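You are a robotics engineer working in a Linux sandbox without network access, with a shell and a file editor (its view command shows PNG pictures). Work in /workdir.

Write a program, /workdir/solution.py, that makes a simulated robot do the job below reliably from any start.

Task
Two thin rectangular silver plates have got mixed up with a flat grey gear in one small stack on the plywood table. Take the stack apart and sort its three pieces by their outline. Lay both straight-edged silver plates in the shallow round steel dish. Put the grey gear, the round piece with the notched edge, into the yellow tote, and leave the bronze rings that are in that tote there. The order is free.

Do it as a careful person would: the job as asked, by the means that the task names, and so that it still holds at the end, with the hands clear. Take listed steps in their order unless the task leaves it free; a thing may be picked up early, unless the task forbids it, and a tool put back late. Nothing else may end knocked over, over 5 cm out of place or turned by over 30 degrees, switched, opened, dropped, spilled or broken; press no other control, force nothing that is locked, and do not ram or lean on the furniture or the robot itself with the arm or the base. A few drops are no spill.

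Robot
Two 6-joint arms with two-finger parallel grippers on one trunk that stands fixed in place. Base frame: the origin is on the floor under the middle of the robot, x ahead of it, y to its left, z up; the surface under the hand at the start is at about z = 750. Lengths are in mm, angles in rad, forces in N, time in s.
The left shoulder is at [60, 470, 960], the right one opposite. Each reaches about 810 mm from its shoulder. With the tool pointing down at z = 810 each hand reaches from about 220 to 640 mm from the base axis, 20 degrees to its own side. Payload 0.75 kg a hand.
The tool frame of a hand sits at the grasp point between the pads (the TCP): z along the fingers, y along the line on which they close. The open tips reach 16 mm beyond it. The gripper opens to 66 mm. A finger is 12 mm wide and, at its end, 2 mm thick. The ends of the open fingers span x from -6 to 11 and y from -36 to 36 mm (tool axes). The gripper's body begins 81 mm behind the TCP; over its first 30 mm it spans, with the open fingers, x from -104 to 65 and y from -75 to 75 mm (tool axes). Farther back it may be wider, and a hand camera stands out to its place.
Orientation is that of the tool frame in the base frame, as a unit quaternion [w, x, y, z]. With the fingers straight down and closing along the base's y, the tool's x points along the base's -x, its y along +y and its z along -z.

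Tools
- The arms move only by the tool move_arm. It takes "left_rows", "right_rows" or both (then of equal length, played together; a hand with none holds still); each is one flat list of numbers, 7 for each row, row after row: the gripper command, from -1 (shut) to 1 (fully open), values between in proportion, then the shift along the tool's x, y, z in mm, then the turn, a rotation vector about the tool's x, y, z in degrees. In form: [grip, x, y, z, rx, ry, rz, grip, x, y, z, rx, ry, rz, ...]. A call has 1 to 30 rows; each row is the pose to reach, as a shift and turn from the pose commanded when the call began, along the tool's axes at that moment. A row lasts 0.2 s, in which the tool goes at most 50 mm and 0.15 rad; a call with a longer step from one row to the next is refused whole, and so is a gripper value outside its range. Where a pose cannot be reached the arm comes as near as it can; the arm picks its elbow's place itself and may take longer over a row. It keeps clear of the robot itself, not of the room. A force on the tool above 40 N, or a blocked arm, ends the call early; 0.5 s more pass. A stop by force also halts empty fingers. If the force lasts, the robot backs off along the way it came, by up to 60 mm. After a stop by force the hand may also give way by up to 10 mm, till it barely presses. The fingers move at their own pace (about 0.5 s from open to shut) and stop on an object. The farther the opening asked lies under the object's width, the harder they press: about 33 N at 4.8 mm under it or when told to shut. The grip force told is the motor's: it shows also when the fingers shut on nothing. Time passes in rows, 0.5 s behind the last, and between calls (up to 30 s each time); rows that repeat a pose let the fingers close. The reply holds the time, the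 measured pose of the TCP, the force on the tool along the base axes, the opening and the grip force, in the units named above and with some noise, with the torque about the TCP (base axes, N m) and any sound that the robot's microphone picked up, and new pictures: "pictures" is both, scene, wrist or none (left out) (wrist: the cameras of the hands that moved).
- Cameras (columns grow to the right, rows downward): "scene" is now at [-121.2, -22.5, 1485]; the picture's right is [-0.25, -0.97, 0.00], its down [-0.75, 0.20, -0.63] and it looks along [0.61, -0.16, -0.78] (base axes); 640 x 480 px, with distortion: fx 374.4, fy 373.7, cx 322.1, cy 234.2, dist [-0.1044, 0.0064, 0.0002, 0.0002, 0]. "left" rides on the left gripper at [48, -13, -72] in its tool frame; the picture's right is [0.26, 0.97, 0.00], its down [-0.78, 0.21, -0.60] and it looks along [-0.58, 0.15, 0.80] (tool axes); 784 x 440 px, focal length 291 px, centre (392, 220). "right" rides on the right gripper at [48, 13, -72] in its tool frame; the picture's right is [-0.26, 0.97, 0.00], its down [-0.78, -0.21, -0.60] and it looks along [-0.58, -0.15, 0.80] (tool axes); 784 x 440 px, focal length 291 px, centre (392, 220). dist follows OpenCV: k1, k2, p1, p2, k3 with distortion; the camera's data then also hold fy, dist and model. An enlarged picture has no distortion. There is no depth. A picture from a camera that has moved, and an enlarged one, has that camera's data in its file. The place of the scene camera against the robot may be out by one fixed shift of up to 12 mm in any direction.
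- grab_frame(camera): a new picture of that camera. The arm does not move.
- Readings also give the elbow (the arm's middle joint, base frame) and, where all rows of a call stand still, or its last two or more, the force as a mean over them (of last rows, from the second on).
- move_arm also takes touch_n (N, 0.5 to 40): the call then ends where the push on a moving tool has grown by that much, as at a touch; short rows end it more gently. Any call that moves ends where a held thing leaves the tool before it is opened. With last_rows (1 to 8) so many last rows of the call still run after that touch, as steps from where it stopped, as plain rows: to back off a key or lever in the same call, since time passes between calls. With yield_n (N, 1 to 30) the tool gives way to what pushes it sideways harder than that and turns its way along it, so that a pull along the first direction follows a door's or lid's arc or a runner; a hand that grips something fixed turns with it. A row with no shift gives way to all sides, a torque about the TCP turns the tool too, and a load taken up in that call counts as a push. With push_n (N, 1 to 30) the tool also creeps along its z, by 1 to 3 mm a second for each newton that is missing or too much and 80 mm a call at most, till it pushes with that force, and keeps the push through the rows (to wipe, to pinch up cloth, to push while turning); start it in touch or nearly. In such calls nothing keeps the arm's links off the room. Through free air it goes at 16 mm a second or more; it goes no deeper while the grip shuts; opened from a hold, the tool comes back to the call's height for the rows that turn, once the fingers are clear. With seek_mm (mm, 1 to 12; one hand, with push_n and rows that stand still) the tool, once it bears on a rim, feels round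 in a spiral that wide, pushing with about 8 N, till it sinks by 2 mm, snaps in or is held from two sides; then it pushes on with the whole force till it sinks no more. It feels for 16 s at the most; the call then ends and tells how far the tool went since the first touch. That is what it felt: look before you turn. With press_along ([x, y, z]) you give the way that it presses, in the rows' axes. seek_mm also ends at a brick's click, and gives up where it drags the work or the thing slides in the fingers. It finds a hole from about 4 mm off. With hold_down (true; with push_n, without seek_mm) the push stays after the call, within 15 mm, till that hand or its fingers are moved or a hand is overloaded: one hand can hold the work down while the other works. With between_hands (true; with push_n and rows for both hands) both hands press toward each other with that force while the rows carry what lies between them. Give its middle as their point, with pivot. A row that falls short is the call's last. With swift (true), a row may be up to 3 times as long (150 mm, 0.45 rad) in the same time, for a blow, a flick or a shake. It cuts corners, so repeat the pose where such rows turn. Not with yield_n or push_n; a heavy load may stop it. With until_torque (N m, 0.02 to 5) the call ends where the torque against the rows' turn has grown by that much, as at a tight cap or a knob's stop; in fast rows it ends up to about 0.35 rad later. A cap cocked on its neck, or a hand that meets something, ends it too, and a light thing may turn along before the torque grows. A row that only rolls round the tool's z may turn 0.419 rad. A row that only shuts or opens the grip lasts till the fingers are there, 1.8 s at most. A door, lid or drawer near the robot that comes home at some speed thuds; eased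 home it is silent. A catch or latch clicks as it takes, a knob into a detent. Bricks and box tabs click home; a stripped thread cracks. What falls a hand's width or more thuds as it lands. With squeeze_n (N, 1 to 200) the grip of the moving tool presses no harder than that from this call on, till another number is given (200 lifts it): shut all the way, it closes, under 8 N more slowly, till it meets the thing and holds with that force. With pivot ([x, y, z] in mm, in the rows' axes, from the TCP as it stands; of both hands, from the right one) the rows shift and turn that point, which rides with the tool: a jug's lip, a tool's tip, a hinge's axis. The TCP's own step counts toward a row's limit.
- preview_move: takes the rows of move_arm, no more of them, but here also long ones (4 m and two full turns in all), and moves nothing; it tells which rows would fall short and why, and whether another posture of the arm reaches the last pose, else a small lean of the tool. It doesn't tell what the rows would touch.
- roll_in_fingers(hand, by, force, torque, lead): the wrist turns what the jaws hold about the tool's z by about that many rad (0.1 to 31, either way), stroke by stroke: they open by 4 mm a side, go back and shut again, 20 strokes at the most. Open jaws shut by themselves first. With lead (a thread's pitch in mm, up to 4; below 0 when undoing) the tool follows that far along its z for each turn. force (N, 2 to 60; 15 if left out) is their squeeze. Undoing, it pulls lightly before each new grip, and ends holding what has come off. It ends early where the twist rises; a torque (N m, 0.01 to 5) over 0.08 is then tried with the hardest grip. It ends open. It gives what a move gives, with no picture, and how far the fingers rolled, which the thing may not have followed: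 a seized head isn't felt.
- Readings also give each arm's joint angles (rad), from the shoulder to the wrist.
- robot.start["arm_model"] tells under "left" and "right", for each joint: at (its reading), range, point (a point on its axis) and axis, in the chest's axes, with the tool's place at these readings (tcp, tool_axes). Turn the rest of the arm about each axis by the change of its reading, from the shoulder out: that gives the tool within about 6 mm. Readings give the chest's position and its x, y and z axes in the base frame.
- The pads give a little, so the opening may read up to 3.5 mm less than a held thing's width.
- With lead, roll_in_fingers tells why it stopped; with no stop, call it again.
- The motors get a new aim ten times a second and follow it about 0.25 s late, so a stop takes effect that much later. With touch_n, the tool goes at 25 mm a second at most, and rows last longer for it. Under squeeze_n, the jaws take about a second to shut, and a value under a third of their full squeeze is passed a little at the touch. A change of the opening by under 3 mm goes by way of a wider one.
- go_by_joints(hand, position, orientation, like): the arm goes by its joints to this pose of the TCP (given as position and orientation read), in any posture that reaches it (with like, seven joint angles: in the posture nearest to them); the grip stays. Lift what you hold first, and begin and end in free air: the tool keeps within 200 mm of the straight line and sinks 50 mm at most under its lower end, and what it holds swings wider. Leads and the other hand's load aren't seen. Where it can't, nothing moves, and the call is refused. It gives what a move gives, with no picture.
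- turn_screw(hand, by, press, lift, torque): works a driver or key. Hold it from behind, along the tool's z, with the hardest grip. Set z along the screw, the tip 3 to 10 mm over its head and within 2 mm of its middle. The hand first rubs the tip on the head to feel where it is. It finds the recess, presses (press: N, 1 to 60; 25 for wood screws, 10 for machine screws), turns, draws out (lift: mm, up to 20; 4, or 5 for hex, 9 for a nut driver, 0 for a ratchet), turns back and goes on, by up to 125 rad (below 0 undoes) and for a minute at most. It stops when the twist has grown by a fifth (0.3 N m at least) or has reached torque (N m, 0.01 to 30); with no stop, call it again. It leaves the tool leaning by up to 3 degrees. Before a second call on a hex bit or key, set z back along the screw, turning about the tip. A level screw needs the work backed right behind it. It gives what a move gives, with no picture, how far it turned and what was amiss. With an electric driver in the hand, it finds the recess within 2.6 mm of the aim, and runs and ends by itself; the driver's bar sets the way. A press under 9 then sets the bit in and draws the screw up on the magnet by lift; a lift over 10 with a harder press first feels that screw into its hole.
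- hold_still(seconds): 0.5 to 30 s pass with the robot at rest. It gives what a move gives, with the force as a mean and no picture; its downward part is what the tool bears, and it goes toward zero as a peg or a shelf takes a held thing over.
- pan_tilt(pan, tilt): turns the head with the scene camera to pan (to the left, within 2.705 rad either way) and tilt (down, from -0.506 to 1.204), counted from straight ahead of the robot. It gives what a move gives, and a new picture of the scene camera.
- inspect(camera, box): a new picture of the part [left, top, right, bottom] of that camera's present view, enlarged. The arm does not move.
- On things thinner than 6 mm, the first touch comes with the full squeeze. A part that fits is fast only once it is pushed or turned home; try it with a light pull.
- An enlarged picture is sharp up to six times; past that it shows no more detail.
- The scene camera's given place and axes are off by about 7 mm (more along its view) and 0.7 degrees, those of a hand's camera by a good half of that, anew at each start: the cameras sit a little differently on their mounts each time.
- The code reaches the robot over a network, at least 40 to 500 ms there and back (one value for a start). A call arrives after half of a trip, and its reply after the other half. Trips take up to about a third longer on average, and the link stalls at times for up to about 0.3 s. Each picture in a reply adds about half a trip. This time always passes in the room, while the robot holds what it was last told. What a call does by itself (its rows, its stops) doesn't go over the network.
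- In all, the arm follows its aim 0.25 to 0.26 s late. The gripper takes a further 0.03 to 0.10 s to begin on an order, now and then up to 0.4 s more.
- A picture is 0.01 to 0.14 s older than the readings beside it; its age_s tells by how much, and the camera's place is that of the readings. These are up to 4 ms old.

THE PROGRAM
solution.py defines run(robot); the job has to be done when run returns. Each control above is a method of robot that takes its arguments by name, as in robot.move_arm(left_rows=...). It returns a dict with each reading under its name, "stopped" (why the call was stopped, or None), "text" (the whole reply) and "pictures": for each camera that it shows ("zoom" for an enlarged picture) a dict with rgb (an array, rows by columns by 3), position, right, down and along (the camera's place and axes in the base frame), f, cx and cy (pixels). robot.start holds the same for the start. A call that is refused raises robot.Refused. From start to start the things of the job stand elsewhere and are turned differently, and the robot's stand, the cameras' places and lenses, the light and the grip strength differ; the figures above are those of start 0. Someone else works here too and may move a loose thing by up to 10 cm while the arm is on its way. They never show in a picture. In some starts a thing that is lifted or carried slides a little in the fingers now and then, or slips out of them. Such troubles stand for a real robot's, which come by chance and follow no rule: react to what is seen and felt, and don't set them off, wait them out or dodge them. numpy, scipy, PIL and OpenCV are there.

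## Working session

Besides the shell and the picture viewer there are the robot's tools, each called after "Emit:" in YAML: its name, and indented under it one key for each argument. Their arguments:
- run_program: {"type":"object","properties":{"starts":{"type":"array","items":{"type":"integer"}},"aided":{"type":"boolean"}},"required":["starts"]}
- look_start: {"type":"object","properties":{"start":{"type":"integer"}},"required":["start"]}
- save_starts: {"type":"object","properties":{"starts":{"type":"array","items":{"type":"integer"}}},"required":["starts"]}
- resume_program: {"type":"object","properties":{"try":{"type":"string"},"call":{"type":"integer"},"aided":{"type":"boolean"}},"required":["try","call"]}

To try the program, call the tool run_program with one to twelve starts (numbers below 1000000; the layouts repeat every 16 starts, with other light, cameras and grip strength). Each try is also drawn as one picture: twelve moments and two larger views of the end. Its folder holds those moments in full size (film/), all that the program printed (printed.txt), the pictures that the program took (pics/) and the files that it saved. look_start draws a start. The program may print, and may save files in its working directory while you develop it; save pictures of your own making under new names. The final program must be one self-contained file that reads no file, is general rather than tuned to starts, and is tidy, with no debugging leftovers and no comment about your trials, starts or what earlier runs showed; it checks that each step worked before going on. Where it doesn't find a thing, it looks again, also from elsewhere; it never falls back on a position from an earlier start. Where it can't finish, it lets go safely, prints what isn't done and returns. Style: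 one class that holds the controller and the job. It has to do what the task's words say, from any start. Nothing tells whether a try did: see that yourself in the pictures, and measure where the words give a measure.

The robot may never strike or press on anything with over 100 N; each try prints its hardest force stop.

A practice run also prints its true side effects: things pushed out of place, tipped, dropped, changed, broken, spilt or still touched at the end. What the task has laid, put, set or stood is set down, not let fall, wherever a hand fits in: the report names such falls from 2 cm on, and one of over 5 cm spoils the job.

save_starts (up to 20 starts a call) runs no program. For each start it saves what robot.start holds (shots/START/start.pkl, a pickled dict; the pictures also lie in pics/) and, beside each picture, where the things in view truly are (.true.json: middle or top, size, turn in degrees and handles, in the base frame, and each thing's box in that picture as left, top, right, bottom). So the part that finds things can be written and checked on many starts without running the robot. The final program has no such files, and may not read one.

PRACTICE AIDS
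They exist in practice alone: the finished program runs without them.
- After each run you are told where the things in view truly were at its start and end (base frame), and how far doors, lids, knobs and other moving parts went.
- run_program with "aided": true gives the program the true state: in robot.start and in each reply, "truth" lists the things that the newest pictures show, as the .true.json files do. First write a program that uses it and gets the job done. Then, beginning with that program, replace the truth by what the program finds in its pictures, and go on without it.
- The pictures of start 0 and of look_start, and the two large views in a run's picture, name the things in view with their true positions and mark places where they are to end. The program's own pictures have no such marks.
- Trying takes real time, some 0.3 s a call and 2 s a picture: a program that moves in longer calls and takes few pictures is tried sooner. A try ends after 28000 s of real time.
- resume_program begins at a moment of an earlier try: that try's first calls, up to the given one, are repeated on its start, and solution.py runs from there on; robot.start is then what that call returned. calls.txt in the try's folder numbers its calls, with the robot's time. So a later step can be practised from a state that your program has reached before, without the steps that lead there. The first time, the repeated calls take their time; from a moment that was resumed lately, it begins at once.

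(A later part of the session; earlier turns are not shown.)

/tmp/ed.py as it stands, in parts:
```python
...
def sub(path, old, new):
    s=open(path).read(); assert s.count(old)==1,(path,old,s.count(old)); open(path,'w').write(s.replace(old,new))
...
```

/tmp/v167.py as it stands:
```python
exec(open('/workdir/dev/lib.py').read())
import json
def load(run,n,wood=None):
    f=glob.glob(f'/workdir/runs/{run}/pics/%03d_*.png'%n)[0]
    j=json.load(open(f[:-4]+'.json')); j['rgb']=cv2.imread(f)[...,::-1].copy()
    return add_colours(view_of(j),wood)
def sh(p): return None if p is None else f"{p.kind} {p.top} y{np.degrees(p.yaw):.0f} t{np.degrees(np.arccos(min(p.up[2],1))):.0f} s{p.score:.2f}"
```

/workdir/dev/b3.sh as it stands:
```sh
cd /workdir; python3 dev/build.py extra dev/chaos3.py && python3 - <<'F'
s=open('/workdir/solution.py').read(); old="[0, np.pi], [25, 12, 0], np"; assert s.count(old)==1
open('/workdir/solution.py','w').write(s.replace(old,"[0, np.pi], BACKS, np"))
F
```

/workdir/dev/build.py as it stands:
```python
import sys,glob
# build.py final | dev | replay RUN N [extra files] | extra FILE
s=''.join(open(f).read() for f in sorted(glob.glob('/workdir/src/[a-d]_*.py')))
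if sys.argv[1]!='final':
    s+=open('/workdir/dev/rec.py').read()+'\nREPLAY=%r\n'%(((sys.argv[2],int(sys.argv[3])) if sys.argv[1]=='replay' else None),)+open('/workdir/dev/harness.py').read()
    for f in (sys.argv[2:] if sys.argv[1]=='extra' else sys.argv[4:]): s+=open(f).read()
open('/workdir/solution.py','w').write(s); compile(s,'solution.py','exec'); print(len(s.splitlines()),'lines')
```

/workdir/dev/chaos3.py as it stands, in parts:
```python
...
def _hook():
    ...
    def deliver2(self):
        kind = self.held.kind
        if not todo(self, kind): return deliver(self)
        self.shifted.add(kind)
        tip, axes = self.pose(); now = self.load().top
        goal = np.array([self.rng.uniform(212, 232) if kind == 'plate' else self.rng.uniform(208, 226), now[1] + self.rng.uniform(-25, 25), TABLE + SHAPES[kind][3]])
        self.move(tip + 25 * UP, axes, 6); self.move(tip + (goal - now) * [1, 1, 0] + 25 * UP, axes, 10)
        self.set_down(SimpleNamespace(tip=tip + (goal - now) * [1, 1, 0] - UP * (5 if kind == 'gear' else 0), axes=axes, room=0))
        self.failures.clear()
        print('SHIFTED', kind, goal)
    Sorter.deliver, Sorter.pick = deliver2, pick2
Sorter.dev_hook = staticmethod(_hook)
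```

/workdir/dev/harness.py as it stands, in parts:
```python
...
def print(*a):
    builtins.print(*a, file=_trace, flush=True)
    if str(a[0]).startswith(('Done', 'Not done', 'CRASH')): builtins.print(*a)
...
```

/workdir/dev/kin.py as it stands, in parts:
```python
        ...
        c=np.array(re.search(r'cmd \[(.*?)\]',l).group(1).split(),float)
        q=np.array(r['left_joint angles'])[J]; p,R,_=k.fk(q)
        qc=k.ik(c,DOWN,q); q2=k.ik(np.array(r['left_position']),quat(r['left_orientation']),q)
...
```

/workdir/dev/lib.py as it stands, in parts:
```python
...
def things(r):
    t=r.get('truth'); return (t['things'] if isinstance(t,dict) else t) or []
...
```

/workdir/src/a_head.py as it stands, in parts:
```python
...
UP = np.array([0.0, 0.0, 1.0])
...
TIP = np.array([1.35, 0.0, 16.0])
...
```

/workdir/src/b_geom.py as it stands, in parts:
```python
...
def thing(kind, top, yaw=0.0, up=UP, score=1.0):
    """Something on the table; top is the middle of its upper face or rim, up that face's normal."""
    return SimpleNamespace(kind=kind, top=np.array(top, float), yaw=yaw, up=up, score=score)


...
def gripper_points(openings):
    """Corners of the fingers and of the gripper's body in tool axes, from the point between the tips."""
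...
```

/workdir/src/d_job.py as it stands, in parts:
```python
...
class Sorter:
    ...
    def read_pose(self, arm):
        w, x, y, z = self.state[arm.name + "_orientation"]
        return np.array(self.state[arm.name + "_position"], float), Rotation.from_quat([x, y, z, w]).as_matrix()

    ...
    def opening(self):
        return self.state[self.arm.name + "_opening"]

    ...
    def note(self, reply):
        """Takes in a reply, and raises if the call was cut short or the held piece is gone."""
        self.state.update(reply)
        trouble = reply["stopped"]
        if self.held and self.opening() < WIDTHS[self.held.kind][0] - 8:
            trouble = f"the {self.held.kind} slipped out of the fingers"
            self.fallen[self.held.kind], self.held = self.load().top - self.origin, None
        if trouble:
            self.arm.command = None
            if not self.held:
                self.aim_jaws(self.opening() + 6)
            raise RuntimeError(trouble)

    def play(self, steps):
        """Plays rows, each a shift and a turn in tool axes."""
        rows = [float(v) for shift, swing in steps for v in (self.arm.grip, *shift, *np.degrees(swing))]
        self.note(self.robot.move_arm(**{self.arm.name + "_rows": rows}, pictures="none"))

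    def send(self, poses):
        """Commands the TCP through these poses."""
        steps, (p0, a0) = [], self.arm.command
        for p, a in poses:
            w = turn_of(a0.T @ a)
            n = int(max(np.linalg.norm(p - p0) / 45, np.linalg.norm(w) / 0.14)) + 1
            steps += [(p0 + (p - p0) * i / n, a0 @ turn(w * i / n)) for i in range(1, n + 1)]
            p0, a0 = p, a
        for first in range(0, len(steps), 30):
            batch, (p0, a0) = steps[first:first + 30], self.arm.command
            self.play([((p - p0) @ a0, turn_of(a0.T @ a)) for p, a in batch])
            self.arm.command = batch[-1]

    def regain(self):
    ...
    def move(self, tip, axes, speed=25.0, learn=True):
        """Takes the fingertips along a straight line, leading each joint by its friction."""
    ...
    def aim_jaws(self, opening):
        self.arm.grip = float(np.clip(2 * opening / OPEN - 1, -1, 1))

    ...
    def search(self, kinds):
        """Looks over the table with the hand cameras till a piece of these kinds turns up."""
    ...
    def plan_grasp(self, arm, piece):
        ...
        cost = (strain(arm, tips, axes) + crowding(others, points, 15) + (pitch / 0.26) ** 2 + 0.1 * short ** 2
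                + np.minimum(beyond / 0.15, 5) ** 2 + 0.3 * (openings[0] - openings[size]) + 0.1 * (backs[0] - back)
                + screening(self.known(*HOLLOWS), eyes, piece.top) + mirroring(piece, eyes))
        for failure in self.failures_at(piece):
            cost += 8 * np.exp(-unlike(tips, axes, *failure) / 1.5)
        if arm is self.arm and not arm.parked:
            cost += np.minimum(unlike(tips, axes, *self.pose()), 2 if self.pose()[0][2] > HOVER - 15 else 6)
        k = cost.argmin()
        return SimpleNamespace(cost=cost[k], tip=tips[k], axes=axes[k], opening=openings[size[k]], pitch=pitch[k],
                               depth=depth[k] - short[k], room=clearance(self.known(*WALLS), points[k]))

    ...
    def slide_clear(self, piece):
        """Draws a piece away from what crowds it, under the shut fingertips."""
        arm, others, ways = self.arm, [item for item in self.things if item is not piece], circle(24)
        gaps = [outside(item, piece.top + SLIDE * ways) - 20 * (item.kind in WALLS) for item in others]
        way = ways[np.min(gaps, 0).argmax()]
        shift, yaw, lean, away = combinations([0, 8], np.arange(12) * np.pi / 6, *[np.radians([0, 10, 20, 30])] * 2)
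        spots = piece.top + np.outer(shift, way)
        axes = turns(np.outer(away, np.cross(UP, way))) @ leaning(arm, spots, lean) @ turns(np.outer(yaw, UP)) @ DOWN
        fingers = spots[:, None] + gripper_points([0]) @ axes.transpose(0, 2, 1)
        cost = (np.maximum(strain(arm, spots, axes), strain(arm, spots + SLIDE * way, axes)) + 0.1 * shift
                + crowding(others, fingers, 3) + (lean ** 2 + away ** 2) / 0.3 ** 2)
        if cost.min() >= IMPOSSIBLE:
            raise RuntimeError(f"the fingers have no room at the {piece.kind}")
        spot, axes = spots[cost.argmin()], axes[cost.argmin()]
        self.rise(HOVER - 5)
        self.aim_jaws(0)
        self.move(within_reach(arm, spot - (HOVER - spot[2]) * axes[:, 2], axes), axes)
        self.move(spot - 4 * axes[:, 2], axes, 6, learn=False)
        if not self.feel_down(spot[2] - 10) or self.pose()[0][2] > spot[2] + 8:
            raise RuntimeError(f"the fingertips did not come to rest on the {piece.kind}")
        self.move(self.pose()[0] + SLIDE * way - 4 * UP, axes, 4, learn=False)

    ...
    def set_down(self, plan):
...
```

Emit:
run_program:
  starts: [163,152,167,169,171,158]
  aided: true

```text
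start 163: the program ran to its end; ended at 245 s after 137 calls; force stops 0; side effects: none; picture: runs/032_start163/film.png
truly, at the start (base frame, mm): lot plate middle [290.0, 50.0, 769.0], turned 0.0 degrees; steel parts dish middle [353.0, 234.0, 771.0], turned -40.0 degrees; spur gear middle [290.0, 50.0, 761.0], turned 0.0 degrees; odd parts tote middle [560.0, -20.0, 775.0], turned 144.0 degrees; lot plate middle [290.0, 50.0, 752.0], turned 0.0 degrees; bronze bush middle [503.0, -47.0, 760.0], turned 129.0 degrees; coil bobbin middle [550.0, 280.0, 768.0], turned 0.0 degrees; bronze bush middle [531.0, 1.0, 760.0], turned 139.0 degrees; bronze bush middle [551.0, -84.0, 760.0], turned 168.0 degrees; bronze bush middle [563.0, 45.0, 760.0], turned 131.0 degrees; bronze bush middle [588.0, -40.0, 760.0], turned 121.0 degrees; bronze bush middle [618.0, 10.0, 760.0], turned 164.0 degrees
truly, at the end (base frame, mm): lot plate middle [346.0, 204.0, 766.0], turned -7.0 degrees; steel parts dish middle [352.0, 233.0, 771.0], turned -39.0 degrees; spur gear middle [555.0, -32.0, 766.0], turned 28.0 degrees; odd parts tote middle [560.0, -20.0, 775.0], turned 144.0 degrees; lot plate middle [358.0, 250.0, 766.0], turned 169.0 degrees; coil bobbin middle [550.0, 280.0, 768.0], turned 0.0 degrees
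Done: all three pieces are sorted.

start 152: the program ran to its end; ended at 222 s after 138 calls; force stops 0; side effects: none; picture: runs/032_start152/film.png
truly, at the start (base frame, mm): lot plate middle [290.0, 50.0, 769.0], turned 0.0 degrees; steel parts dish middle [415.0, 164.0, 771.0], turned 85.0 degrees; spur gear middle [290.0, 50.0, 761.0], turned 0.0 degrees; odd parts tote middle [565.0, -97.0, 775.0], turned -46.0 degrees; lot plate middle [290.0, 50.0, 752.0], turned 0.0 degrees; coil bobbin middle [550.0, 280.0, 768.0], turned 0.0 degrees; bronze bush middle [503.0, -116.0, 760.0], turned -26.0 degrees; bronze bush middle [541.0, -72.0, 760.0], turned -69.0 degrees; bronze bush middle [585.0, -35.0, 760.0], turned -23.0 degrees; bronze bush middle [549.0, -160.0, 760.0], turned -60.0 degrees; bronze bush middle [589.0, -123.0, 760.0], turned -52.0 degrees
truly, at the end (base frame, mm): lot plate middle [408.0, 138.0, 766.0], turned -11.0 degrees; steel parts dish middle [414.0, 164.0, 771.0], turned 87.0 degrees; spur gear middle [555.0, -116.0, 766.0], turned 47.0 degrees; odd parts tote middle [565.0, -97.0, 775.0], turned -46.0 degrees; lot plate middle [419.0, 182.0, 766.0], turned -14.0 degrees; coil bobbin middle [550.0, 280.0, 768.0], turned 0.0 degrees
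Done: all three pieces are sorted.

start 167: the program ran to its end; ended at 218 s after 137 calls; force stops 0; side effects: none; picture: runs/032_start167/film.png
truly, at the start (base frame, mm): lot plate middle [290.0, -50.0, 769.0], turned 0.0 degrees; steel parts dish middle [347.0, 113.0, 771.0], turned -150.0 degrees; spur gear middle [290.0, -50.0, 761.0], turned 0.0 degrees; odd parts tote middle [570.0, -205.0, 775.0], turned -29.0 degrees; lot plate middle [290.0, -50.0, 752.0], turned 0.0 degrees; coil bobbin middle [550.0, 180.0, 768.0], turned 0.0 degrees; bronze bush middle [517.0, -242.0, 760.0], turned -9.0 degrees; bronze bush middle [540.0, -188.0, 760.0], turned -52.0 degrees; bronze bush middle [571.0, -140.0, 760.0], turned -5.0 degrees; bronze bush middle [574.0, -270.0, 760.0], turned -42.0 degrees; bronze bush middle [601.0, -222.0, 760.0], turned -34.0 degrees; bronze bush middle [623.0, -171.0, 760.0], turned -44.0 degrees
truly, at the end (base frame, mm): lot plate middle [341.0, 87.0, 766.0], turned -9.0 degrees; steel parts dish middle [347.0, 113.0, 771.0], turned -150.0 degrees; spur gear middle [563.0, -225.0, 760.0], turned 26.0 degrees; odd parts tote middle [570.0, -205.0, 775.0], turned -29.0 degrees; lot plate middle [355.0, 130.0, 766.0], turned -15.0 degrees; bronze bush middle [517.0, -242.0, 760.0], turned -9.0 degrees
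Done: all three pieces are sorted.

start 169: the program ran to its end; ended at 508 s after 266 calls; force stops 0; side effects: none; picture: runs/032_start169/film.png
truly, at the start (base frame, mm): lot plate middle [290.0, 100.0, 769.0], turned 0.0 degrees; steel parts dish middle [574.0, 156.0, 771.0], turned -133.0 degrees; spur gear middle [290.0, 100.0, 761.0], turned 0.0 degrees; odd parts tote middle [446.0, -87.0, 775.0], turned 78.0 degrees; lot plate middle [290.0, 100.0, 752.0], turned 0.0 degrees; bronze bush middle [384.0, -105.0, 760.0], turned 102.0 degrees; bronze bush middle [399.0, -46.0, 760.0], turned 63.0 degrees; bronze bush middle [439.0, -121.0, 760.0], turned 55.0 degrees; bronze bush middle [454.0, -52.0, 760.0], turned 72.0 degrees; bronze bush middle [497.0, -128.0, 760.0], turned 98.0 degrees; bronze bush middle [507.0, -64.0, 760.0], turned 65.0 degrees; coil bobbin middle [550.0, 330.0, 768.0], turned 0.0 degrees
truly, at the end (base frame, mm): lot plate middle [584.0, 181.0, 766.0], turned -24.0 degrees; steel parts dish middle [574.0, 155.0, 771.0], turned -134.0 degrees; spur gear middle [421.0, -82.0, 760.0], turned -37.0 degrees; odd parts tote middle [446.0, -87.0, 775.0], turned 78.0 degrees; lot plate middle [569.0, 133.0, 766.0], turned -17.0 degrees; coil bobbin middle [550.0, 330.0, 768.0], turned 0.0 degrees
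Done: all three pieces are sorted.

start 171: the program ran to its end; ended at 281 s after 137 calls; force stops 0; side effects: none; picture: runs/032_start171/film.png
truly, at the start (base frame, mm): lot plate middle [290.0, 0.0, 769.0], turned 0.0 degrees; steel parts dish middle [393.0, 171.0, 771.0], turned 58.0 degrees; spur gear middle [290.0, 0.0, 761.0], turned 0.0 degrees; odd parts tote middle [402.0, -192.0, 775.0], turned 98.0 degrees; lot plate middle [290.0, 0.0, 752.0], turned 0.0 degrees; bronze bush middle [344.0, -169.0, 760.0], turned 83.0 degrees; bronze bush middle [398.0, -157.0, 760.0], turned 92.0 degrees; bronze bush middle [349.0, -230.0, 760.0], turned 121.0 degrees; bronze bush middle [452.0, -150.0, 760.0], turned 84.0 degrees; bronze bush middle [407.0, -226.0, 760.0], turned 75.0 degrees; bronze bush middle [463.0, -213.0, 760.0], turned 118.0 degrees; coil bobbin middle [550.0, 230.0, 768.0], turned 0.0 degrees
truly, at the end (base frame, mm): lot plate middle [389.0, 140.0, 766.0], turned -8.0 degrees; steel parts dish middle [393.0, 172.0, 771.0], turned 57.0 degrees; spur gear middle [429.0, -186.0, 760.0], turned 11.0 degrees; odd parts tote middle [402.0, -192.0, 775.0], turned 98.0 degrees; lot plate middle [401.0, 187.0, 766.0], turned -14.0 degrees; bronze bush middle [349.0, -230.0, 760.0], turned 121.0 degrees; bronze bush middle [407.0, -226.0, 760.0], turned 75.0 degrees; bronze bush middle [344.0, -169.0, 760.0], turned 83.0 degrees; bronze bush middle [463.0, -213.0, 760.0], turned 118.0 degrees; bronze bush middle [398.0, -157.0, 760.0], turned 92.0 degrees; bronze bush middle [452.0, -150.0, 760.0], turned 84.0 degrees
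Done: all three pieces are sorted.

start 158: the program ran to its end; ended at 289 s after 136 calls; force stops 0; side effects: none; picture: runs/032_start158/film.png
truly, at the start (base frame, mm): lot plate middle [290.0, 0.0, 769.0], turned 0.0 degrees; steel parts dish middle [357.0, 205.0, 771.0], turned -4.0 degrees; spur gear middle [290.0, 0.0, 761.0], turned 0.0 degrees; odd parts tote middle [453.0, -145.0, 775.0], turned -110.0 degrees; lot plate middle [290.0, 0.0, 752.0], turned 0.0 degrees; bronze bush middle [389.0, -159.0, 760.0], turned -123.0 degrees; bronze bush middle [409.0, -98.0, 760.0], turned -90.0 degrees; bronze bush middle [441.0, -178.0, 760.0], turned -116.0 degrees; bronze bush middle [465.0, -112.0, 760.0], turned -133.0 degrees; bronze bush middle [494.0, -193.0, 760.0], turned -125.0 degrees; bronze bush middle [517.0, -136.0, 760.0], turned -87.0 degrees; coil bobbin middle [550.0, 230.0, 768.0], turned 0.0 degrees
truly, at the end (base frame, mm): lot plate middle [349.0, 177.0, 766.0], turned -13.0 degrees; steel parts dish middle [358.0, 207.0, 771.0], turned -5.0 degrees; spur gear middle [478.0, -151.0, 760.0], turned 57.0 degrees; odd parts tote middle [453.0, -145.0, 775.0], turned -110.0 degrees; lot plate middle [365.0, 224.0, 766.0], turned -19.0 degrees; bronze bush middle [389.0, -159.0, 760.0], turned -123.0 degrees; bronze bush middle [441.0, -178.0, 760.0], turned -116.0 degrees; bronze bush middle [494.0, -193.0, 760.0], turned -125.0 degrees
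Done: all three pieces are sorted.
```

```bash
cd /workdir && for r in 163 152; do echo "== $r"; grep -a -A2000 "SHIFTED gear" runs/032_start$r/trace.txt | grep -a -A30 "sight_piece \[<gear" | grep -a "Trying\|sight_piece \[<gear\|look_into \[<tote\|plan_placing \[<tote\|measure_load\|feel_down\|hand_pieces \[\[5" | sed 's/ all .*//; s/  */ /g; s/sight_piece \[.*\(True\|False\)\] ->/\1/; s/look_into \[[^>]*>\]/into/; s/plan_placing \[[^>]*>\]//; s/hand_pieces.* -> /hp /' | cut -c1-110 | tail -10; done; echo == 169; grep -a "SHIFTED\|Trying\| search \|slide_clear\|put_on" runs/032_start169/trace.txt | sed 's/  */ /g' | cut -c1-100
```

```text
== 163
 196.6 #113 False <gear [221.2 61.7 763.8] y0 t0 s0.82> droop [-1.5 1.5 -0. ]
 204.3 #117 measure_load [] -> None [-0.2 -0.4 -8.8] 5
 204.3 #117  -> <plan c10.0 [551.1 -36.5 764.6] y25 t23 room=1.80> 
 214.5 #120 measure_load [] -> None [ 1.3 0.2 -10. ] 3
 214.5 #121 into -> 2.4 <tote [564.5 -15.6 800. ] y-33 t0 s1.30>[] rings 6
 214.5 #121  -> <plan c6.8 [554. -33.4 766.3] y28 t26 room=1.82> 
 220.1 #123 into -> 1.6 <tote [566. -15.2 800. ] y-33 t0 s1.30>[] rings 6
 220.1 #123  -> <plan c6.3 [555.6 -33. 766.3] y28 t26 room=2.90> 
 226.6 #126 feel_down [751.3] -> True tip [557.8 -30.8 771.3] F [-9.5, -7.3, 4.7]
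 234.3 #131 hp [<gear [554.7 -31.9 779. ] y0 t16 s1.00>] 
== 152
 165.3 #105 False <gear [223.9 36.5 760.8] y0 t0 s0.93> droop [ 0. -2.7 0. ]
 168.3 #107 False <gear [224.1 36.7 761.2] y0 t0 s0.54> droop [-0.6 -3.2 0. ]
 177.4 #112 measure_load [] -> None [-0.2 -0.2 -6. ] 3
 177.4 #112  -> <plan c7.3 [ 546. -133.1 762.5] y43 t9 room=2.95> 
 187.5 #115 measure_load [] -> None [ 2.4 -0.4 -7.1] 2
 187.5 #116 into -> 7.0 <tote [ 566.8 -102.7 800. ] y-45 t0 s1.14>[] rings 6
 187.5 #116  -> <plan c4.7 [ 551.4 -123.8 764.4] y45 t14 room=0.52> 
 192.6 #118 into -> 0.9 <tote [ 567.7 -102.6 800. ] y-45 t0 s1.14>[] rings 6
 192.6 #118  -> <plan c4.8 [ 552.3 -123.6 764.4] y45 t14 room=0.63> 
 205.2 #127 feel_down [749.4] -> True tip [ 558.9 -121.4 767.8] F [-5.8, -3.6, 6.9]
== 169
SHIFTED gear [224.6 95.9 762. ]
Trying again: a finger came down on something at the plate
Trying again: a finger came down on something at the plate
 252.4 #143 slide_clear [<gear [228.5 100.9 759.6] y0 t0 s0.93>] -> None 
 287.2 #158 slide_clear [<gear [226.1 95.7 753.3] y0 t7 s0.99>] -> None 
 323.5 #176 slide_clear [<gear [236.4 102.2 759.2] y0 t0 s0.84>] -> None 
 356.1 #191 slide_clear [<gear [236.9 104.1 762.1] y0 t0 s0.94>] -> None 
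 391.3 #209 slide_clear [<gear [237.2 104. 760.3] y0 t0 s0.88>] -> None 
 433.1 #227 slide_clear [<gear [254.3 105.9 754.5] y0 t0 s0.68>] -> None 
```

```bash
cd /workdir && grep -a -B5 "finger came" runs/032_start169/trace.txt | grep -a " move \|plan_grasp" | sed 's/  */ /g; s/opening=//' | cut -c1-170; echo; grep -a -B8 "slide_clear" runs/032_start169/trace.txt | grep -a " move \|plan_grasp\|feel" | sed 's/  */ /g; s/opening=//; s/plan_grasp \[//' | cut -c1-130 | sed -n '1,5p;11,20p'
cat > /tmp/a.py <<'E'
exec(open('/tmp/v167.py').read())
st,log,views=pickle.load(open('/workdir/runs/032_start169/log.pkl','rb')); last=None
for k,(n,kw,r) in enumerate(log):
    g=[(x['centre'],x.get('tilt')) for x in things(r) if x['name']=='spur gear']
    if g and g!=last: print(k+1,g,end='; '); last=g
E
python3 /tmp/a.py
```

```text
 125.0 #75 move [[261.4 92.8 770.8], A, 8] -> None err [ 0.9 -3.2 30.1] F [1.1, -1.8, 6.8] o 52.1
 125.0 #76 plan_grasp [left, <plate [288.1 91.9 757.1] y-2 t0 s1.00>] -> <plan c2.1 [263.2 92.8 751.1] y-2 t5 52.00 pitch=0.09 room=12.03> 
 128.9 #77 move [[263.2 92.8 751.1], A, 5] -> None err [ 1.5 -2.3 25.3] F [-2.7, 5.0, 5.2] o 52.1
 157.6 #91 move [[314.7 94.7 769.7], A, 8] -> None err [ 3.2 -2.9 17. ] F [2.2, -2.7, 6.0] o 52.3
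 157.6 #92 plan_grasp [left, <plate [287.6 95.5 756.1] y-2 t0 s0.99>] -> <plan c3.3 [312.6 94.7 750.1] y178 t5 52.00 pitch=0.09 room=25.78> 
 161.0 #93 move [[312.6 94.7 750.1], A, 5] -> None err [-0.8 -3.2 11.3] F [1.5, -2.9, 5.7] o 52.3

 237.6 #137 right, <gear [228.5 100.9 759.6] y0 t0 s0.93>] -> <plan c16.9 [228.5 100.9 749.9] y-30 t15 66.00 pitch=-0.26 room=-0.4
 242.2 #138 move [[233.9 74.5 835.4], A] -> None err [-2.1 -0.3 -5.7] F [7.1, 21.7, -3.4] o 0.2
 246.2 #139 move [[228.7 99.6 763.4], A, 6] -> None err [-0.6 1.4 0.4] F [-6.5, -17.4, 5.3] o 0.2
 249.1 #142 feel_down [749.6] -> True tip [229. 104.1 761. ] F [1.3, 4.1, 4.8]
 252.4 #143 move [[271. 104.1 757. ], A, 4] -> None err [-1.3 1.4 0.4] F [-4.9, -10.5, 3.2] o 0.2
 306.7 #168 right, <gear [236.4 102.2 759.2] y0 t0 s0.84>] -> <plan c20.2 [236.4 102.2 749.5] y-0 t15 66.00 pitch=0.26 room=-3.66>
 311.2 #169 move [[241.6 75.7 835.4], A] -> None err [ 1.8 -1.3 -5.4] F [7.6, 22.5, -3.5] o 0.0
 315.4 #170 move [[236.7 100.9 762.9], A, 6] -> None err [-0.5 -0.5 2. ] F [-5.5, -18.7, 4.8] o 0.0
 320.2 #175 feel_down [749.2] -> True tip [236.7 101.9 755.8] F [-6.0, -15.9, 7.1]
 323.5 #176 move [[278.7 101.9 751.8], A, 4] -> None err [ 0.6 -1.5 0.9] F [-9.8, -20.6, 3.0] o 0.0
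 342.3 #186 right, <gear [236.9 104.1 762.1] y0 t0 s0.94>] -> <plan c18.5 [236.9 104.1 752. ] y15 t10 66.00 pitch=0.17 room=-3.17>
 346.8 #187 move [[241.9 78.6 835.6], A] -> None err [ 2. -0.6 -3.6] F [7.6, 20.7, -3.8] o 0.0
 350.7 #188 move [[237.2 102.8 765.9], A, 6] -> None err [0.8 1. 2.1] F [-6.0, -19.1, 4.9] o 0.0
 352.7 #190 feel_down [752.1] -> True tip [237.9 105.6 765.1] F [-3.6, -9.4, 5.0]
 356.1 #191 move [[279.9 105.6 761.1], A, 4] -> None err [-1.8 1. 1.5] F [-9.8, -21.6, 3.6] o 0.0
1 [([290.0, 100.0, 761.0], 0)]; 20 [([292.0, 95.0, 761.0], 0)]; 21 [([293.0, 95.0, 761.0], 0)]; 54 [([292.0, 93.0, 761.0], 0)]; 55 [([292.0, 95.0, 783.0], 0)]; 56 [([226.0, 99.0, 785.0], 0)]; 59 [([226.0, 100.0, 756.0], 0)]; 158 [([233.0, 101.0, 756.0], 0)]; 176 [([235.0, 101.0, 756.0], 0)]; 209 [([258.0, 105.0, 756.0], 0)]; 210 [([259.0, 104.0, 756.0], 0)]; 227 [([265.0, 105.0, 756.0], 0)]; 244 [([266.0, 106.0, 756.0], 0)]; 245 [([265.0, 105.0, 780.0], 1)]; 247 [([263.0, 104.0, 828.0], 1)]; 248 [([419.0, -89.0, 821.0], 6)]; 251 [([417.0, -86.0, 778.0], 6)]; 253 [([420.0, -83.0, 760.0], 0)]; 254 [([421.0, -83.0, 760.0], 0)]; 256 [([421.0, -82.0, 760.0], 0)]; 
```

```bash
cd /workdir && grep -a " move \|regain" runs/032_start169/trace.txt | awk '$2~/#(6[0-9]|7[0-9]|8[0-9]|9[0-9]|10[0-9]|11[0-2])$/' | sed 's/  */ /g; s/ F .*//; s/-> None//' | cut -c1-90
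cat > /tmp/a.py <<'E'
exec(open('/tmp/v167.py').read())
import re, collections
st,log,views=pickle.load(open('/workdir/runs/032_start169/log.pkl','rb'))
for k in (71,73,75,77): print(k,log[k-1][0],[x for x in log[k-1][1] if 'rows' in x],re.sub(r'\s+',' ',log[k-1][2]['text'])[:60], '...',[l for l in log[k-1][2]['text'].split('\n') if not re.match(r'(left_|right_|time|chest|head)',l)][:3], log[k-1][2]['left_joint angles'])
for pat in ('013','015','018','027','030','031','032'):
    c=collections.Counter()
    for f in glob.glob(f'/workdir/runs/{pat}_start*/trace.txt'):
        for m in re.finditer(r'move \[\[([^\]]*)\].*err \[([^\]]*)\]',open(f,errors='ignore').read()):
            g,e=(np.array(m[i].split(),float) for i in (1,2))
            if g[2]<900 and np.linalg.norm(e)>12: c[f.split('/')[-2][9:]]+=1
    print(pat,dict(c))
E
python3 /tmp/a.py | cut -c1-420
```

```text
 97.3 #60 move [[228.7 99.6 798.8], A, 4]  err [ 2.2 -5.6 40.5]
 99.3 #61 move [[230.9 94. 850. ], A, 10.0]  err [ 4.4 -1.8 40.7]
 108.0 #64 move [[ 250. 423. 1035.], A, 35]  err [-5.7 3. 25.3]
 117.5 #71 move [[250. 88.8 840. ], A, 30]  err [-1.4 -0.5 32.7]
 121.6 #73 move [[259.3 93.1 793.9], A, 8]  err [-1.9 -2.4 32.2]
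 125.0 #75 move [[261.4 92.8 770.8], A, 8]  err [ 0.9 -3.2 30.1]
 128.9 #77 move [[263.2 92.8 751.1], A, 5]  err [ 1.5 -2.3 25.3]
 132.1 #78 move [[264.6 90.5 850. ], A, 10.0]  err [ 1.9 -0. 26.5]
 135.8 #79 move [[ 250. 423. 1035.], A, 35]  err [-2.2 6.1 17. ]
 150.9 #87 move [[316.7 91.2 840. ], A, 30]  err [-0.8 3.6 16.7]
 154.6 #89 move [[317.7 94.2 793.1], A, 8]  err [ 0.8 -2.8 16.4]
 157.6 #91 move [[314.7 94.7 769.7], A, 8]  err [ 3.2 -2.9 17. ]
 161.0 #93 move [[312.6 94.7 750.1], A, 5]  err [-0.8 -3.2 11.3]
 164.4 #94 move [[311.8 91.5 850. ], A, 10.0]  err [ 2.1 -1.7 14. ]
 174.8 #96 move [[ 250. 423. 1035.], A, 35]  err [ 5.1 2.5 15.1]
 183.8 #103 move [[259.6 94.2 840. ], A, 30]  err [-1.5 0.5 7.1]
 187.2 #105 move [[263.5 93.6 793. ], A, 8]  err [ 0.8 -6.9 9.9]
 189.7 #107 move [[263.9 93. 770.3], A, 8]  err [-3.5 -1.9 5.1]
 192.3 #109 move [[263.9 92.6 750.2], A, 5]  err [-6.7 1.7 2. ]
 197.2 #111 move [[257.5 93.7 782.2], A, 5]  err [ 2.1 -1.2 8. ]
71 move_arm ['left_rows'] time: 117.5 left_position: [247.8, 89.1, 888.7] left_orienta ... ["left joints allow a turn about the tool's z of: [4.189, -1.745]"] [1.162, 0.288, 0.0, 1.785, -0.126, 0.976, 1.241]
73 move_arm ['left_rows'] time: 121.6 left_position: [256.9, 91.6, 842.2] left_orienta ... ["left joints allow a turn about the tool's z of: [4.189, -1.92]"] [1.127, 0.372, 0.0, 1.833, -0.106, 0.836, 1.166]
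75 move_arm ['left_rows'] time: 125.0 left_position: [261.6, 90.6, 816.9] left_orienta ... ["left joints allow a turn about the tool's z of: [4.189, -1.92]"] [1.121, 0.428, 0.0, 1.845, -0.119, 0.764, 1.157]
77 move_arm ['left_rows'] time: 128.9 left_position: [264.1, 91.4, 792.4] left_orienta ... ["left joints allow a turn about the tool's z of: [4.189, -1.92]"] [1.112, 0.483, 0.0, 1.852, -0.119, 0.703, 1.166]
013 {}
015 {'122': 1}
018 {'130': 1, '124': 2}
027 {'146': 1, '143': 1, '141': 1}
030 {'157': 8, '164': 6, '163': 4}
031 {'165': 1, '163': 8, '152': 13}
032 {'152': 7, '169': 14}
```

```bash
cd /workdir && grep -a " move \|regain" runs/032_start169/trace.txt | awk '$2~/#(5[5-9])$/' | sed 's/  */ /g; s/ F .*//; s/-> None//' | cut -c1-90
cat > /tmp/a.py <<'E'
exec(open('/tmp/v167.py').read())
import re, collections
odd=collections.Counter(); keys=collections.Counter()
for pat in ('013','015','018','027','030','031','032'):
  for f in sorted(glob.glob(f'/workdir/runs/{pat}_start*/log.pkl')):
    st,log,views=pickle.load(open(f,'rb'))
    for k,(n,kw,r) in enumerate(log):
        if n!='move_arm': continue
        keys.update(x for x in r if not re.match('left_|right_',x))
        for l in r['text'].split('\n'):
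            if l and not re.match(r'(left_|right_|time|chest|head|\w+ joints allow)',l):
                odd[pat[:2],re.sub(r'-?[\d.]+','N',l)[:170]]+=1
                if 'start169' in f and pat=='032' and 50<k<66: print(k+1,l[:250])
for k,v in sorted(odd.items()): print(v,k)
print(dict(keys))
for pat in ('015','018','027'):
    for f in glob.glob(f'/workdir/runs/{pat}_start*/trace.txt'):
        for m in re.finditer(r'(#\d+) move \[\[([^\]]*)\].*err \[([^\]]*)\]',open(f,errors='ignore').read()):
            g,e=(np.array(m[i].split(),float) for i in (2,3))
            if g[2]<900 and np.linalg.norm(e)>12: print(f.split('/')[-2],m[1],g,e)
E
python3 /tmp/a.py | cut -c1-320
```

```text
 89.1 #55 move [[291.2 89.3 786.2], A, 6]  err [-0.4 1.2 -1.8]
 92.1 #56 move [[224.7 94.5 786.2], A, 10]  err [0.1 0.2 0.3]
 92.8 #57 move [[224.7 94.5 765.2], A, 5]  err [ 0.1 0.3 21.4]
57 left hand out of reach, approached as far as the arm can: row 1 (row 1: the arm would meet the robot's body; short by 9.0 mm and 0.017 rad)
3 ('01', 'stopped in row N (left hand): the held thing left the tool; the commanded pose is now the measured one')
4 ('01', 'stopped in row N (right hand): the held thing left the tool; the commanded pose is now the measured one')
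4 ('02', 'stopped in row N (left hand): the held thing left the tool; the commanded pose is now the measured one')
1 ('02', 'stopped in row N (right hand): the held thing left the tool; the commanded pose is now the measured one')
2 ('03', "left hand out of reach, approached as far as the arm can: row N (row N: the arm would meet the robot's body; short by N mm and N rad)")
8 ('03', "right hand out of reach, approached as far as the arm can: row N (row N: the arm would meet the robot's body; short by N mm and N rad)")
6 ('03', 'stopped in row N (left hand): the held thing left the tool; the commanded pose is now the measured one')
4 ('03', 'stopped in row N (right hand): the held thing left the tool; the commanded pose is now the measured one')
{'stopped': 5081, 'text': 5081, 'time': 5081, "left joints allow a turn about the tool's z of": 3008, 'chest position': 5081, 'chest axes': 5081, 'head pan, tilt': 5081, 'pictures': 5081, "right joints allow a turn about the tool's z of": 2073, 'stopped in row 12 (right hand)': 3, 'stopped in row 15 (left hand)': 2, 's
015_start122 #128 [341.4 -47.7 787. ] [ -1.8  -3.7 -13.7]
018_start130 #53 [346.   51.7 789.7] [ -2.1  -5.4 -13.2]
018_start124 #156 [433.1  62.9 747.7] [-1.6 -9.3  9.1]
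018_start124 #216 [ 506.1 -111.5  873. ] [  1.   -1.5 -14.4]
027_start146 #44 [343.6  53.6 794.3] [ -2.7  -4.2 -13.5]
027_start143 #53 [340.4  49.1 790.8] [ -2.4  -5.6 -12.8]
027_start141 #39 [262.7 -48.4 790.2] [ -1.7   4.4 -11.2]
```

```bash
cd /workdir && cat > /tmp/a.py <<'E'
exec(open('/tmp/v167.py').read())
import re
def pose(r,h):
    w,x,y,z=r[h+'_orientation']; a=Rotation.from_quat([x,y,z,w]).as_matrix(); return np.array(r[h+'_position'])+a@TIP,a
G=gripper_points([66]); deck=thing('deck',[-10,0,830])
for pat in ('030','031','032'):
  for f in sorted(glob.glob(f'/workdir/runs/{pat}_start*/log.pkl')):
    st,log,views=pickle.load(open(f,'rb')); tr=open(f.replace('log.pkl','trace.txt'),errors='ignore').read()
    for k,(n,kw,r) in enumerate(log):
        m=re.search(r'(left|right) hand out of reach.*?row (\d+).*?\((.*)\)',r['text'])
        if m:
            t,a=pose(r,m[1]); g=re.search(rf'#(?:{k+1}|{k+2}) move \[(\[[^\]]*\])',tr)
            plans=re.findall(r'plan_grasp \['+m[1]+r'.*?-> <plan (.*?) opening',tr[:g.start()])
            print(f.split('/')[-2][:3]+f.split('/')[-2][9:],k+1,m[1],f"row {m[2]}/{len(kw[m[1]+'_rows'])//7}",'at',t.round(),'x',a[:,0].round(2).tolist(),'z',a[:,2].round(2).tolist(),'goal',re.sub(' +',' ',g[1]),re.sub(' +',' ',plans[-1])[-9:],m[3].split('short by')[1][:7])
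E
python3 /tmp/a.py | cut -c1-220
```

```text
030157 55 right row 4/9 at [211. -24. 778.] x [-0.98, -0.0, -0.18] z [0.18, -0.0, -0.98] goal [211.8 -22.1 759.2] 4] y-0 t5  6.0 mm
030163 57 right row 5/9 at [216.  53. 778.] x [-0.97, 0.0, -0.25] z [0.25, 0.01, -0.97] goal [218.7 57.1 765.4] ] y-0 t15  6.0 mm
030164 57 left row 6/11 at [238.  46. 778.] x [-0.92, -0.01, -0.38] z [0.38, 0.06, -0.92] goal [219.7 40.9 759.8] ] y-0 t20  4.0 mm
030169 71 right row 8/9 at [245.  92. 755.] x [-0.95, -0.26, -0.18] z [0.19, -0.01, -0.98] goal [246.2 91.8 752.4] 4] y15 t8  3.0 mm
031152 57 right row 2/10 at [223.  30. 771.] x [-0.98, -0.02, -0.21] z [0.22, -0.07, -0.97] goal [208.6 35.9 756.3] ] y-0 t10  4.0 mm
031157 55 right row 3/4 at [220. -43. 751.] x [-1.0, 0.0, -0.06] z [0.06, -0.01, -1.0] goal [220.8 -42.4 749.7] 5] y-0 t0  4.0 mmTraceback (most recent call last):
  File "/tmp/a.py", line 13, in <module>
    plans=re.findall(r'plan_grasp \['+m[1]+r'.*?-> <plan (.*?) opening',tr[:g.start()])
                                                                            ^^^^^^^
AttributeError: 'NoneType' object has no attribute 'start'
```

```bash
cd /workdir && sed -i "s/(?:{k+1}|{k+2})/(?:{k+1}|{k+2}|{k+3})/; s/            plans=re/            if not g: print(f[14:26],k+1,m[1],t.round(),a[:,0].round(2),a[:,2].round(2),m[3][-40:]); continue\n            plans=re/; s/m\[3\].split('short by')\[1\]\[:7\])/m[3].split('short by')[1][:7],'model',clearance([deck],t+G@a.T).round())/" /tmp/a.py && python3 /tmp/a.py | cut -c1-200 | sed 's/ x \[.*\] z/ z/'; grep -a "#10[3-5] \(move\|regain\)" runs/031_start152/trace.txt | sed 's/  */ /g; s/ F .*//' ; grep -a " move " runs/032_start152/trace.txt | sed 's/  */ /g; s/ F .*//; s/-> None//' | awk '{gsub(/[\[\]]/,""); if ($NF>11 && $6<900) print}'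 | cut -c1-80
```

```text
030157 55 right row 4/9 at [211. -24. 778.] z [0.18, -0.0, -0.98] goal [211.8 -22.1 759.2] 4] y-0 t5  6.0 mm model -2.0
030163 57 right row 5/9 at [216.  53. 778.] z [0.25, 0.01, -0.97] goal [218.7 57.1 765.4] ] y-0 t15  6.0 mm model -4.0
030164 57 left row 6/11 at [238.  46. 778.] z [0.38, 0.06, -0.92] goal [219.7 40.9 759.8] ] y-0 t20  4.0 mm model 4.0
030169 71 right row 8/9 at [245.  92. 755.] z [0.19, -0.01, -0.98] goal [246.2 91.8 752.4] 4] y15 t8  3.0 mm model -1.0
031152 57 right row 2/10 at [223.  30. 771.] z [0.22, -0.07, -0.97] goal [208.6 35.9 756.3] ] y-0 t10  4.0 mm model -1.0
031157 55 right row 3/4 at [220. -43. 751.] z [0.06, -0.01, -1.0] goal [220.8 -42.4 749.7] 5] y-0 t0  4.0 mm model 3.0
031161 84 right row 2/2 at [218.  56. 756.] z [0.18, -0.02, -0.98] goal [215.7 56.1 767.8] ] y-0 t10  4.0 mm model -4.0
031163 76 right row 4/9 at [218.  56. 779.] z [0.29, 0.03, -0.96] goal [219.1 56.5 761.2] 6] y0 t23  4.0 mm model -4.0
032152 56 right row 4/10 at [222.  36. 778.] z [0.23, -0.04, -0.97] goal [212.3 40.5 760.4] ] y-0 t10  5.0 mm model 3.0
032169 57 left row 1/10 at [225.  95. 787.] z [0.04, -0.44, -0.9] goal [224.7 94.5 765.2]  y-90 t25  9.0 mm model -14.0
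 169.8 #105 move [[244. 26.8 840. ], A, 30] -> None err [ 5.4 1.4 23.1]
 86.7 #56 move 212.3 40.5 760.4, A, 5  err  9.8 -4. 17.3
 92.7 #59 move 221. 36.4 789.7, A, 4  err -1.6 1.1 22.3
 95.0 #60 move 219.4 37.4 850. , A, 10.0  err  1.4 0.5 22.3
 102.4 #62 move  250.1 -423. 1034.9, A, 35  err  4.3 0.4 25.8
 161.3 #102 move 215. 39.2 840. , A, 30  err -0.4 1. 18.5
 165.3 #104 move 221.6 36.2 794. , A, 8  err  2.1 -3.3 15.2
 192.6 #117 move  551.4 -123.8 786.4, A, 6  err  5.9 8.3 17.9
 197.4 #119 move  552.3 -123.6 773.4, A, 5  err  5.2 2.5 11.1
 218.6 #133 move  250.1 -423. 1034.9, A, 35  err 12.3 3.1 21.3
```

```bash
cd /workdir && python3 - <<'E'
exec(open('/tmp/ed.py').read().split("sub(A,")[0])
sub(D,'''        if trouble:
            self.arm.command = None
            if not self.held:
                self.aim_jaws(self.opening() + 6)
            raise RuntimeError(trouble)
''','''        if trouble:
            self.break_off(trouble)

    def break_off(self, trouble):
        """Ends the present step after a call that left the commanded pose unknown."""
        self.arm.command = None
        if not self.held:
            self.aim_jaws(self.opening() + 6)
        raise RuntimeError(trouble)
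''')
sub(D,'''            self.arm.command = batch[-1]
''','''            if "out of reach" in self.state["text"]:
                self.break_off("the arm fell short of a pose")
            self.arm.command = batch[-1]
''')
sub(D,'SLIDE * way - 4 * UP','SLIDE * way - 9 * UP')
sub('/workdir/dev/chaos3.py','''        self.move(tip + 25 * UP, axes, 6); self.move(tip + (goal - now) * [1, 1, 0] + 25 * UP, axes, 10)
        self.set_down(SimpleNamespace(tip=tip + (goal - now) * [1, 1, 0] - UP * (5 if kind == 'gear' else 0), axes=axes, room=0))
''','''        self.move(tip + 25 * UP, axes, 6)
        try:
            self.move(tip + (goal - now) * [1, 1, 0] + 25 * UP, axes, 10)
            self.set_down(SimpleNamespace(tip=tip + (goal - now) * [1, 1, 0] - UP * (5 if kind == 'gear' else 0), axes=axes, room=0))
        except RuntimeError as e:
            print('HOOK', e); self.held = None; self.aim_jaws(60); self.play([(np.zeros(3), np.zeros(3))] * 3)
''')
E
bash dev/b3.sh; awk 'length>120' src/*.py
```

```text
1482 lines
```

Emit:
run_program:
  starts: [163,152,169,157,161,164]
  aided: true

```text
start 163: the program ran to its end; ended at 405 s after 215 calls; force stops 0; side effects: none; picture: runs/033_start163/film.png
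truly, at the start (base frame, mm): lot plate middle [290.0, 50.0, 769.0], turned 0.0 degrees; steel parts dish middle [353.0, 234.0, 771.0], turned -40.0 degrees; spur gear middle [290.0, 50.0, 761.0], turned 0.0 degrees; odd parts tote middle [560.0, -20.0, 775.0], turned 144.0 degrees; lot plate middle [290.0, 50.0, 752.0], turned 0.0 degrees; bronze bush middle [503.0, -47.0, 760.0], turned 129.0 degrees; coil bobbin middle [550.0, 280.0, 768.0], turned 0.0 degrees; bronze bush middle [531.0, 1.0, 760.0], turned 139.0 degrees; bronze bush middle [551.0, -84.0, 760.0], turned 168.0 degrees; bronze bush middle [563.0, 45.0, 760.0], turned 131.0 degrees; bronze bush middle [588.0, -40.0, 760.0], turned 121.0 degrees; bronze bush middle [618.0, 10.0, 760.0], turned 164.0 degrees
truly, at the end (base frame, mm): lot plate middle [345.0, 212.0, 766.0], turned -13.0 degrees; steel parts dish middle [352.0, 234.0, 771.0], turned -39.0 degrees; spur gear middle [548.0, -40.0, 760.0], turned 60.0 degrees; odd parts tote middle [559.0, -18.0, 775.0], turned 144.0 degrees; lot plate middle [338.0, 241.0, 770.0], turned 77.0 degrees; coil bobbin middle [550.0, 280.0, 768.0], turned 0.0 degrees
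Done: all three pieces are sorted.

start 152: the program ran to its end; ended at 267 s after 162 calls; force stops 0; side effects: none; picture: runs/033_start152/film.png
truly, at the start (base frame, mm): lot plate middle [290.0, 50.0, 769.0], turned 0.0 degrees; steel parts dish middle [415.0, 164.0, 771.0], turned 85.0 degrees; spur gear middle [290.0, 50.0, 761.0], turned 0.0 degrees; odd parts tote middle [565.0, -97.0, 775.0], turned -46.0 degrees; lot plate middle [290.0, 50.0, 752.0], turned 0.0 degrees; coil bobbin middle [550.0, 280.0, 768.0], turned 0.0 degrees; bronze bush middle [503.0, -116.0, 760.0], turned -26.0 degrees; bronze bush middle [541.0, -72.0, 760.0], turned -69.0 degrees; bronze bush middle [585.0, -35.0, 760.0], turned -23.0 degrees; bronze bush middle [549.0, -160.0, 760.0], turned -60.0 degrees; bronze bush middle [589.0, -123.0, 760.0], turned -52.0 degrees
truly, at the end (base frame, mm): lot plate middle [412.0, 139.0, 766.0], turned -13.0 degrees; steel parts dish middle [415.0, 164.0, 771.0], turned 85.0 degrees; spur gear middle [541.0, -119.0, 760.0], turned 50.0 degrees; odd parts tote middle [565.0, -97.0, 775.0], turned -47.0 degrees; lot plate middle [420.0, 185.0, 766.0], turned -15.0 degrees; coil bobbin middle [550.0, 280.0, 768.0], turned 0.0 degrees
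Done: all three pieces are sorted.

start 169: the program ran to its end; ended at 287 s after 159 calls; force stops 0; side effects: none; picture: runs/033_start169/film.png
truly, at the start (base frame, mm): lot plate middle [290.0, 100.0, 769.0], turned 0.0 degrees; steel parts dish middle [574.0, 156.0, 771.0], turned -133.0 degrees; spur gear middle [290.0, 100.0, 761.0], turned 0.0 degrees; odd parts tote middle [446.0, -87.0, 775.0], turned 78.0 degrees; lot plate middle [290.0, 100.0, 752.0], turned 0.0 degrees; bronze bush middle [384.0, -105.0, 760.0], turned 102.0 degrees; bronze bush middle [399.0, -46.0, 760.0], turned 63.0 degrees; bronze bush middle [439.0, -121.0, 760.0], turned 55.0 degrees; bronze bush middle [454.0, -52.0, 760.0], turned 72.0 degrees; bronze bush middle [497.0, -128.0, 760.0], turned 98.0 degrees; bronze bush middle [507.0, -64.0, 760.0], turned 65.0 degrees; coil bobbin middle [550.0, 330.0, 768.0], turned 0.0 degrees
truly, at the end (base frame, mm): lot plate middle [579.0, 178.0, 766.0], turned -14.0 degrees; steel parts dish middle [574.0, 155.0, 771.0], turned -133.0 degrees; spur gear middle [472.0, -92.0, 760.0], turned 100.0 degrees; odd parts tote middle [446.0, -87.0, 775.0], turned 78.0 degrees; lot plate middle [568.0, 133.0, 766.0], turned 166.0 degrees; coil bobbin middle [550.0, 330.0, 768.0], turned 0.0 degrees
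Done: all three pieces are sorted.

start 157: the program ran to its end; ended at 236 s after 134 calls; force stops 0; side effects: none; picture: runs/033_start157/film.png
truly, at the start (base frame, mm): lot plate middle [290.0, -50.0, 769.0], turned 0.0 degrees; steel parts dish middle [371.0, 108.0, 771.0], turned 90.0 degrees; spur gear middle [290.0, -50.0, 761.0], turned 0.0 degrees; odd parts tote middle [519.0, -139.0, 775.0], turned 110.0 degrees; lot plate middle [290.0, -50.0, 752.0], turned 0.0 degrees; coil bobbin middle [550.0, 180.0, 768.0], turned 0.0 degrees; bronze bush middle [457.0, -129.0, 760.0], turned 95.0 degrees; bronze bush middle [476.0, -187.0, 760.0], turned 134.0 degrees; bronze bush middle [507.0, -106.0, 760.0], turned 104.0 degrees; bronze bush middle [531.0, -172.0, 760.0], turned 87.0 degrees; bronze bush middle [559.0, -87.0, 760.0], turned 97.0 degrees; bronze bush middle [584.0, -147.0, 760.0], turned 130.0 degrees
truly, at the end (base frame, mm): lot plate middle [363.0, 84.0, 766.0], turned -11.0 degrees; steel parts dish middle [371.0, 108.0, 771.0], turned 90.0 degrees; spur gear middle [495.0, -149.0, 760.0], turned 26.0 degrees; odd parts tote middle [519.0, -139.0, 775.0], turned 110.0 degrees; lot plate middle [376.0, 130.0, 766.0], turned -18.0 degrees; bronze bush middle [476.0, -187.0, 760.0], turned 134.0 degrees
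Done: all three pieces are sorted.

start 161: the program ran to its end; ended at 291 s after 151 calls; force stops 0; side effects: none; picture: runs/033_start161/film.png
truly, at the start (base frame, mm): lot plate middle [290.0, 50.0, 769.0], turned 0.0 degrees; steel parts dish middle [407.0, 230.0, 771.0], turned 22.0 degrees; spur gear middle [290.0, 50.0, 761.0], turned 0.0 degrees; odd parts tote middle [430.0, -169.0, 775.0], turned 13.0 degrees; lot plate middle [290.0, 50.0, 752.0], turned 0.0 degrees; bronze bush middle [388.0, -120.0, 760.0], turned 36.0 degrees; bronze bush middle [396.0, -177.0, 760.0], turned -10.0 degrees; bronze bush middle [448.0, -109.0, 760.0], turned -2.0 degrees; bronze bush middle [465.0, -161.0, 760.0], turned 7.0 degrees; bronze bush middle [414.0, -232.0, 760.0], turned 33.0 degrees; bronze bush middle [476.0, -215.0, 760.0], turned 0.0 degrees; coil bobbin middle [550.0, 280.0, 768.0], turned 0.0 degrees
truly, at the end (base frame, mm): lot plate middle [402.0, 205.0, 766.0], turned -11.0 degrees; steel parts dish middle [407.0, 230.0, 771.0], turned 22.0 degrees; spur gear middle [424.0, -146.0, 760.0], turned 17.0 degrees; odd parts tote middle [430.0, -168.0, 775.0], turned 13.0 degrees; lot plate middle [413.0, 250.0, 766.0], turned -12.0 degrees; bronze bush middle [414.0, -231.0, 760.0], turned 33.0 degrees; bronze bush middle [396.0, -176.0, 760.0], turned -10.0 degrees; bronze bush middle [476.0, -214.0, 760.0], turned 0.0 degrees; coil bobbin middle [550.0, 280.0, 768.0], turned 0.0 degrees; bronze bush middle [388.0, -119.0, 760.0], turned 36.0 degrees
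Done: all three pieces are sorted.

start 164: the program ran to its end; ended at 297 s after 158 calls; force stops 0; side effects: none; picture: runs/033_start164/film.png
truly, at the start (base frame, mm): lot plate middle [290.0, 50.0, 769.0], turned 0.0 degrees; steel parts dish middle [382.0, 265.0, 771.0], turned -169.0 degrees; spur gear middle [290.0, 50.0, 761.0], turned 0.0 degrees; odd parts tote middle [370.0, -117.0, 775.0], turned -163.0 degrees; lot plate middle [290.0, 50.0, 752.0], turned 0.0 degrees; bronze bush middle [320.0, -75.0, 760.0], turned -176.0 degrees; bronze bush middle [336.0, -127.0, 760.0], turned -168.0 degrees; bronze bush middle [380.0, -53.0, 760.0], turned -143.0 degrees; bronze bush middle [403.0, -107.0, 760.0], turned 175.0 degrees; bronze bush middle [357.0, -178.0, 760.0], turned -178.0 degrees; bronze bush middle [416.0, -162.0, 760.0], turned -139.0 degrees; coil bobbin middle [550.0, 280.0, 768.0], turned 0.0 degrees
truly, at the end (base frame, mm): lot plate middle [375.0, 245.0, 766.0], turned -15.0 degrees; steel parts dish middle [382.0, 266.0, 771.0], turned -169.0 degrees; spur gear middle [364.0, -85.0, 760.0], turned 15.0 degrees; odd parts tote middle [370.0, -117.0, 775.0], turned -163.0 degrees; lot plate middle [389.0, 287.0, 766.0], turned -15.0 degrees; bronze bush middle [357.0, -178.0, 760.0], turned -178.0 degrees; bronze bush middle [336.0, -127.0, 760.0], turned -168.0 degrees; bronze bush middle [416.0, -162.0, 760.0], turned -139.0 degrees; coil bobbin middle [550.0, 280.0, 768.0], turned 0.0 degrees
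Done: all three pieces are sorted.
```

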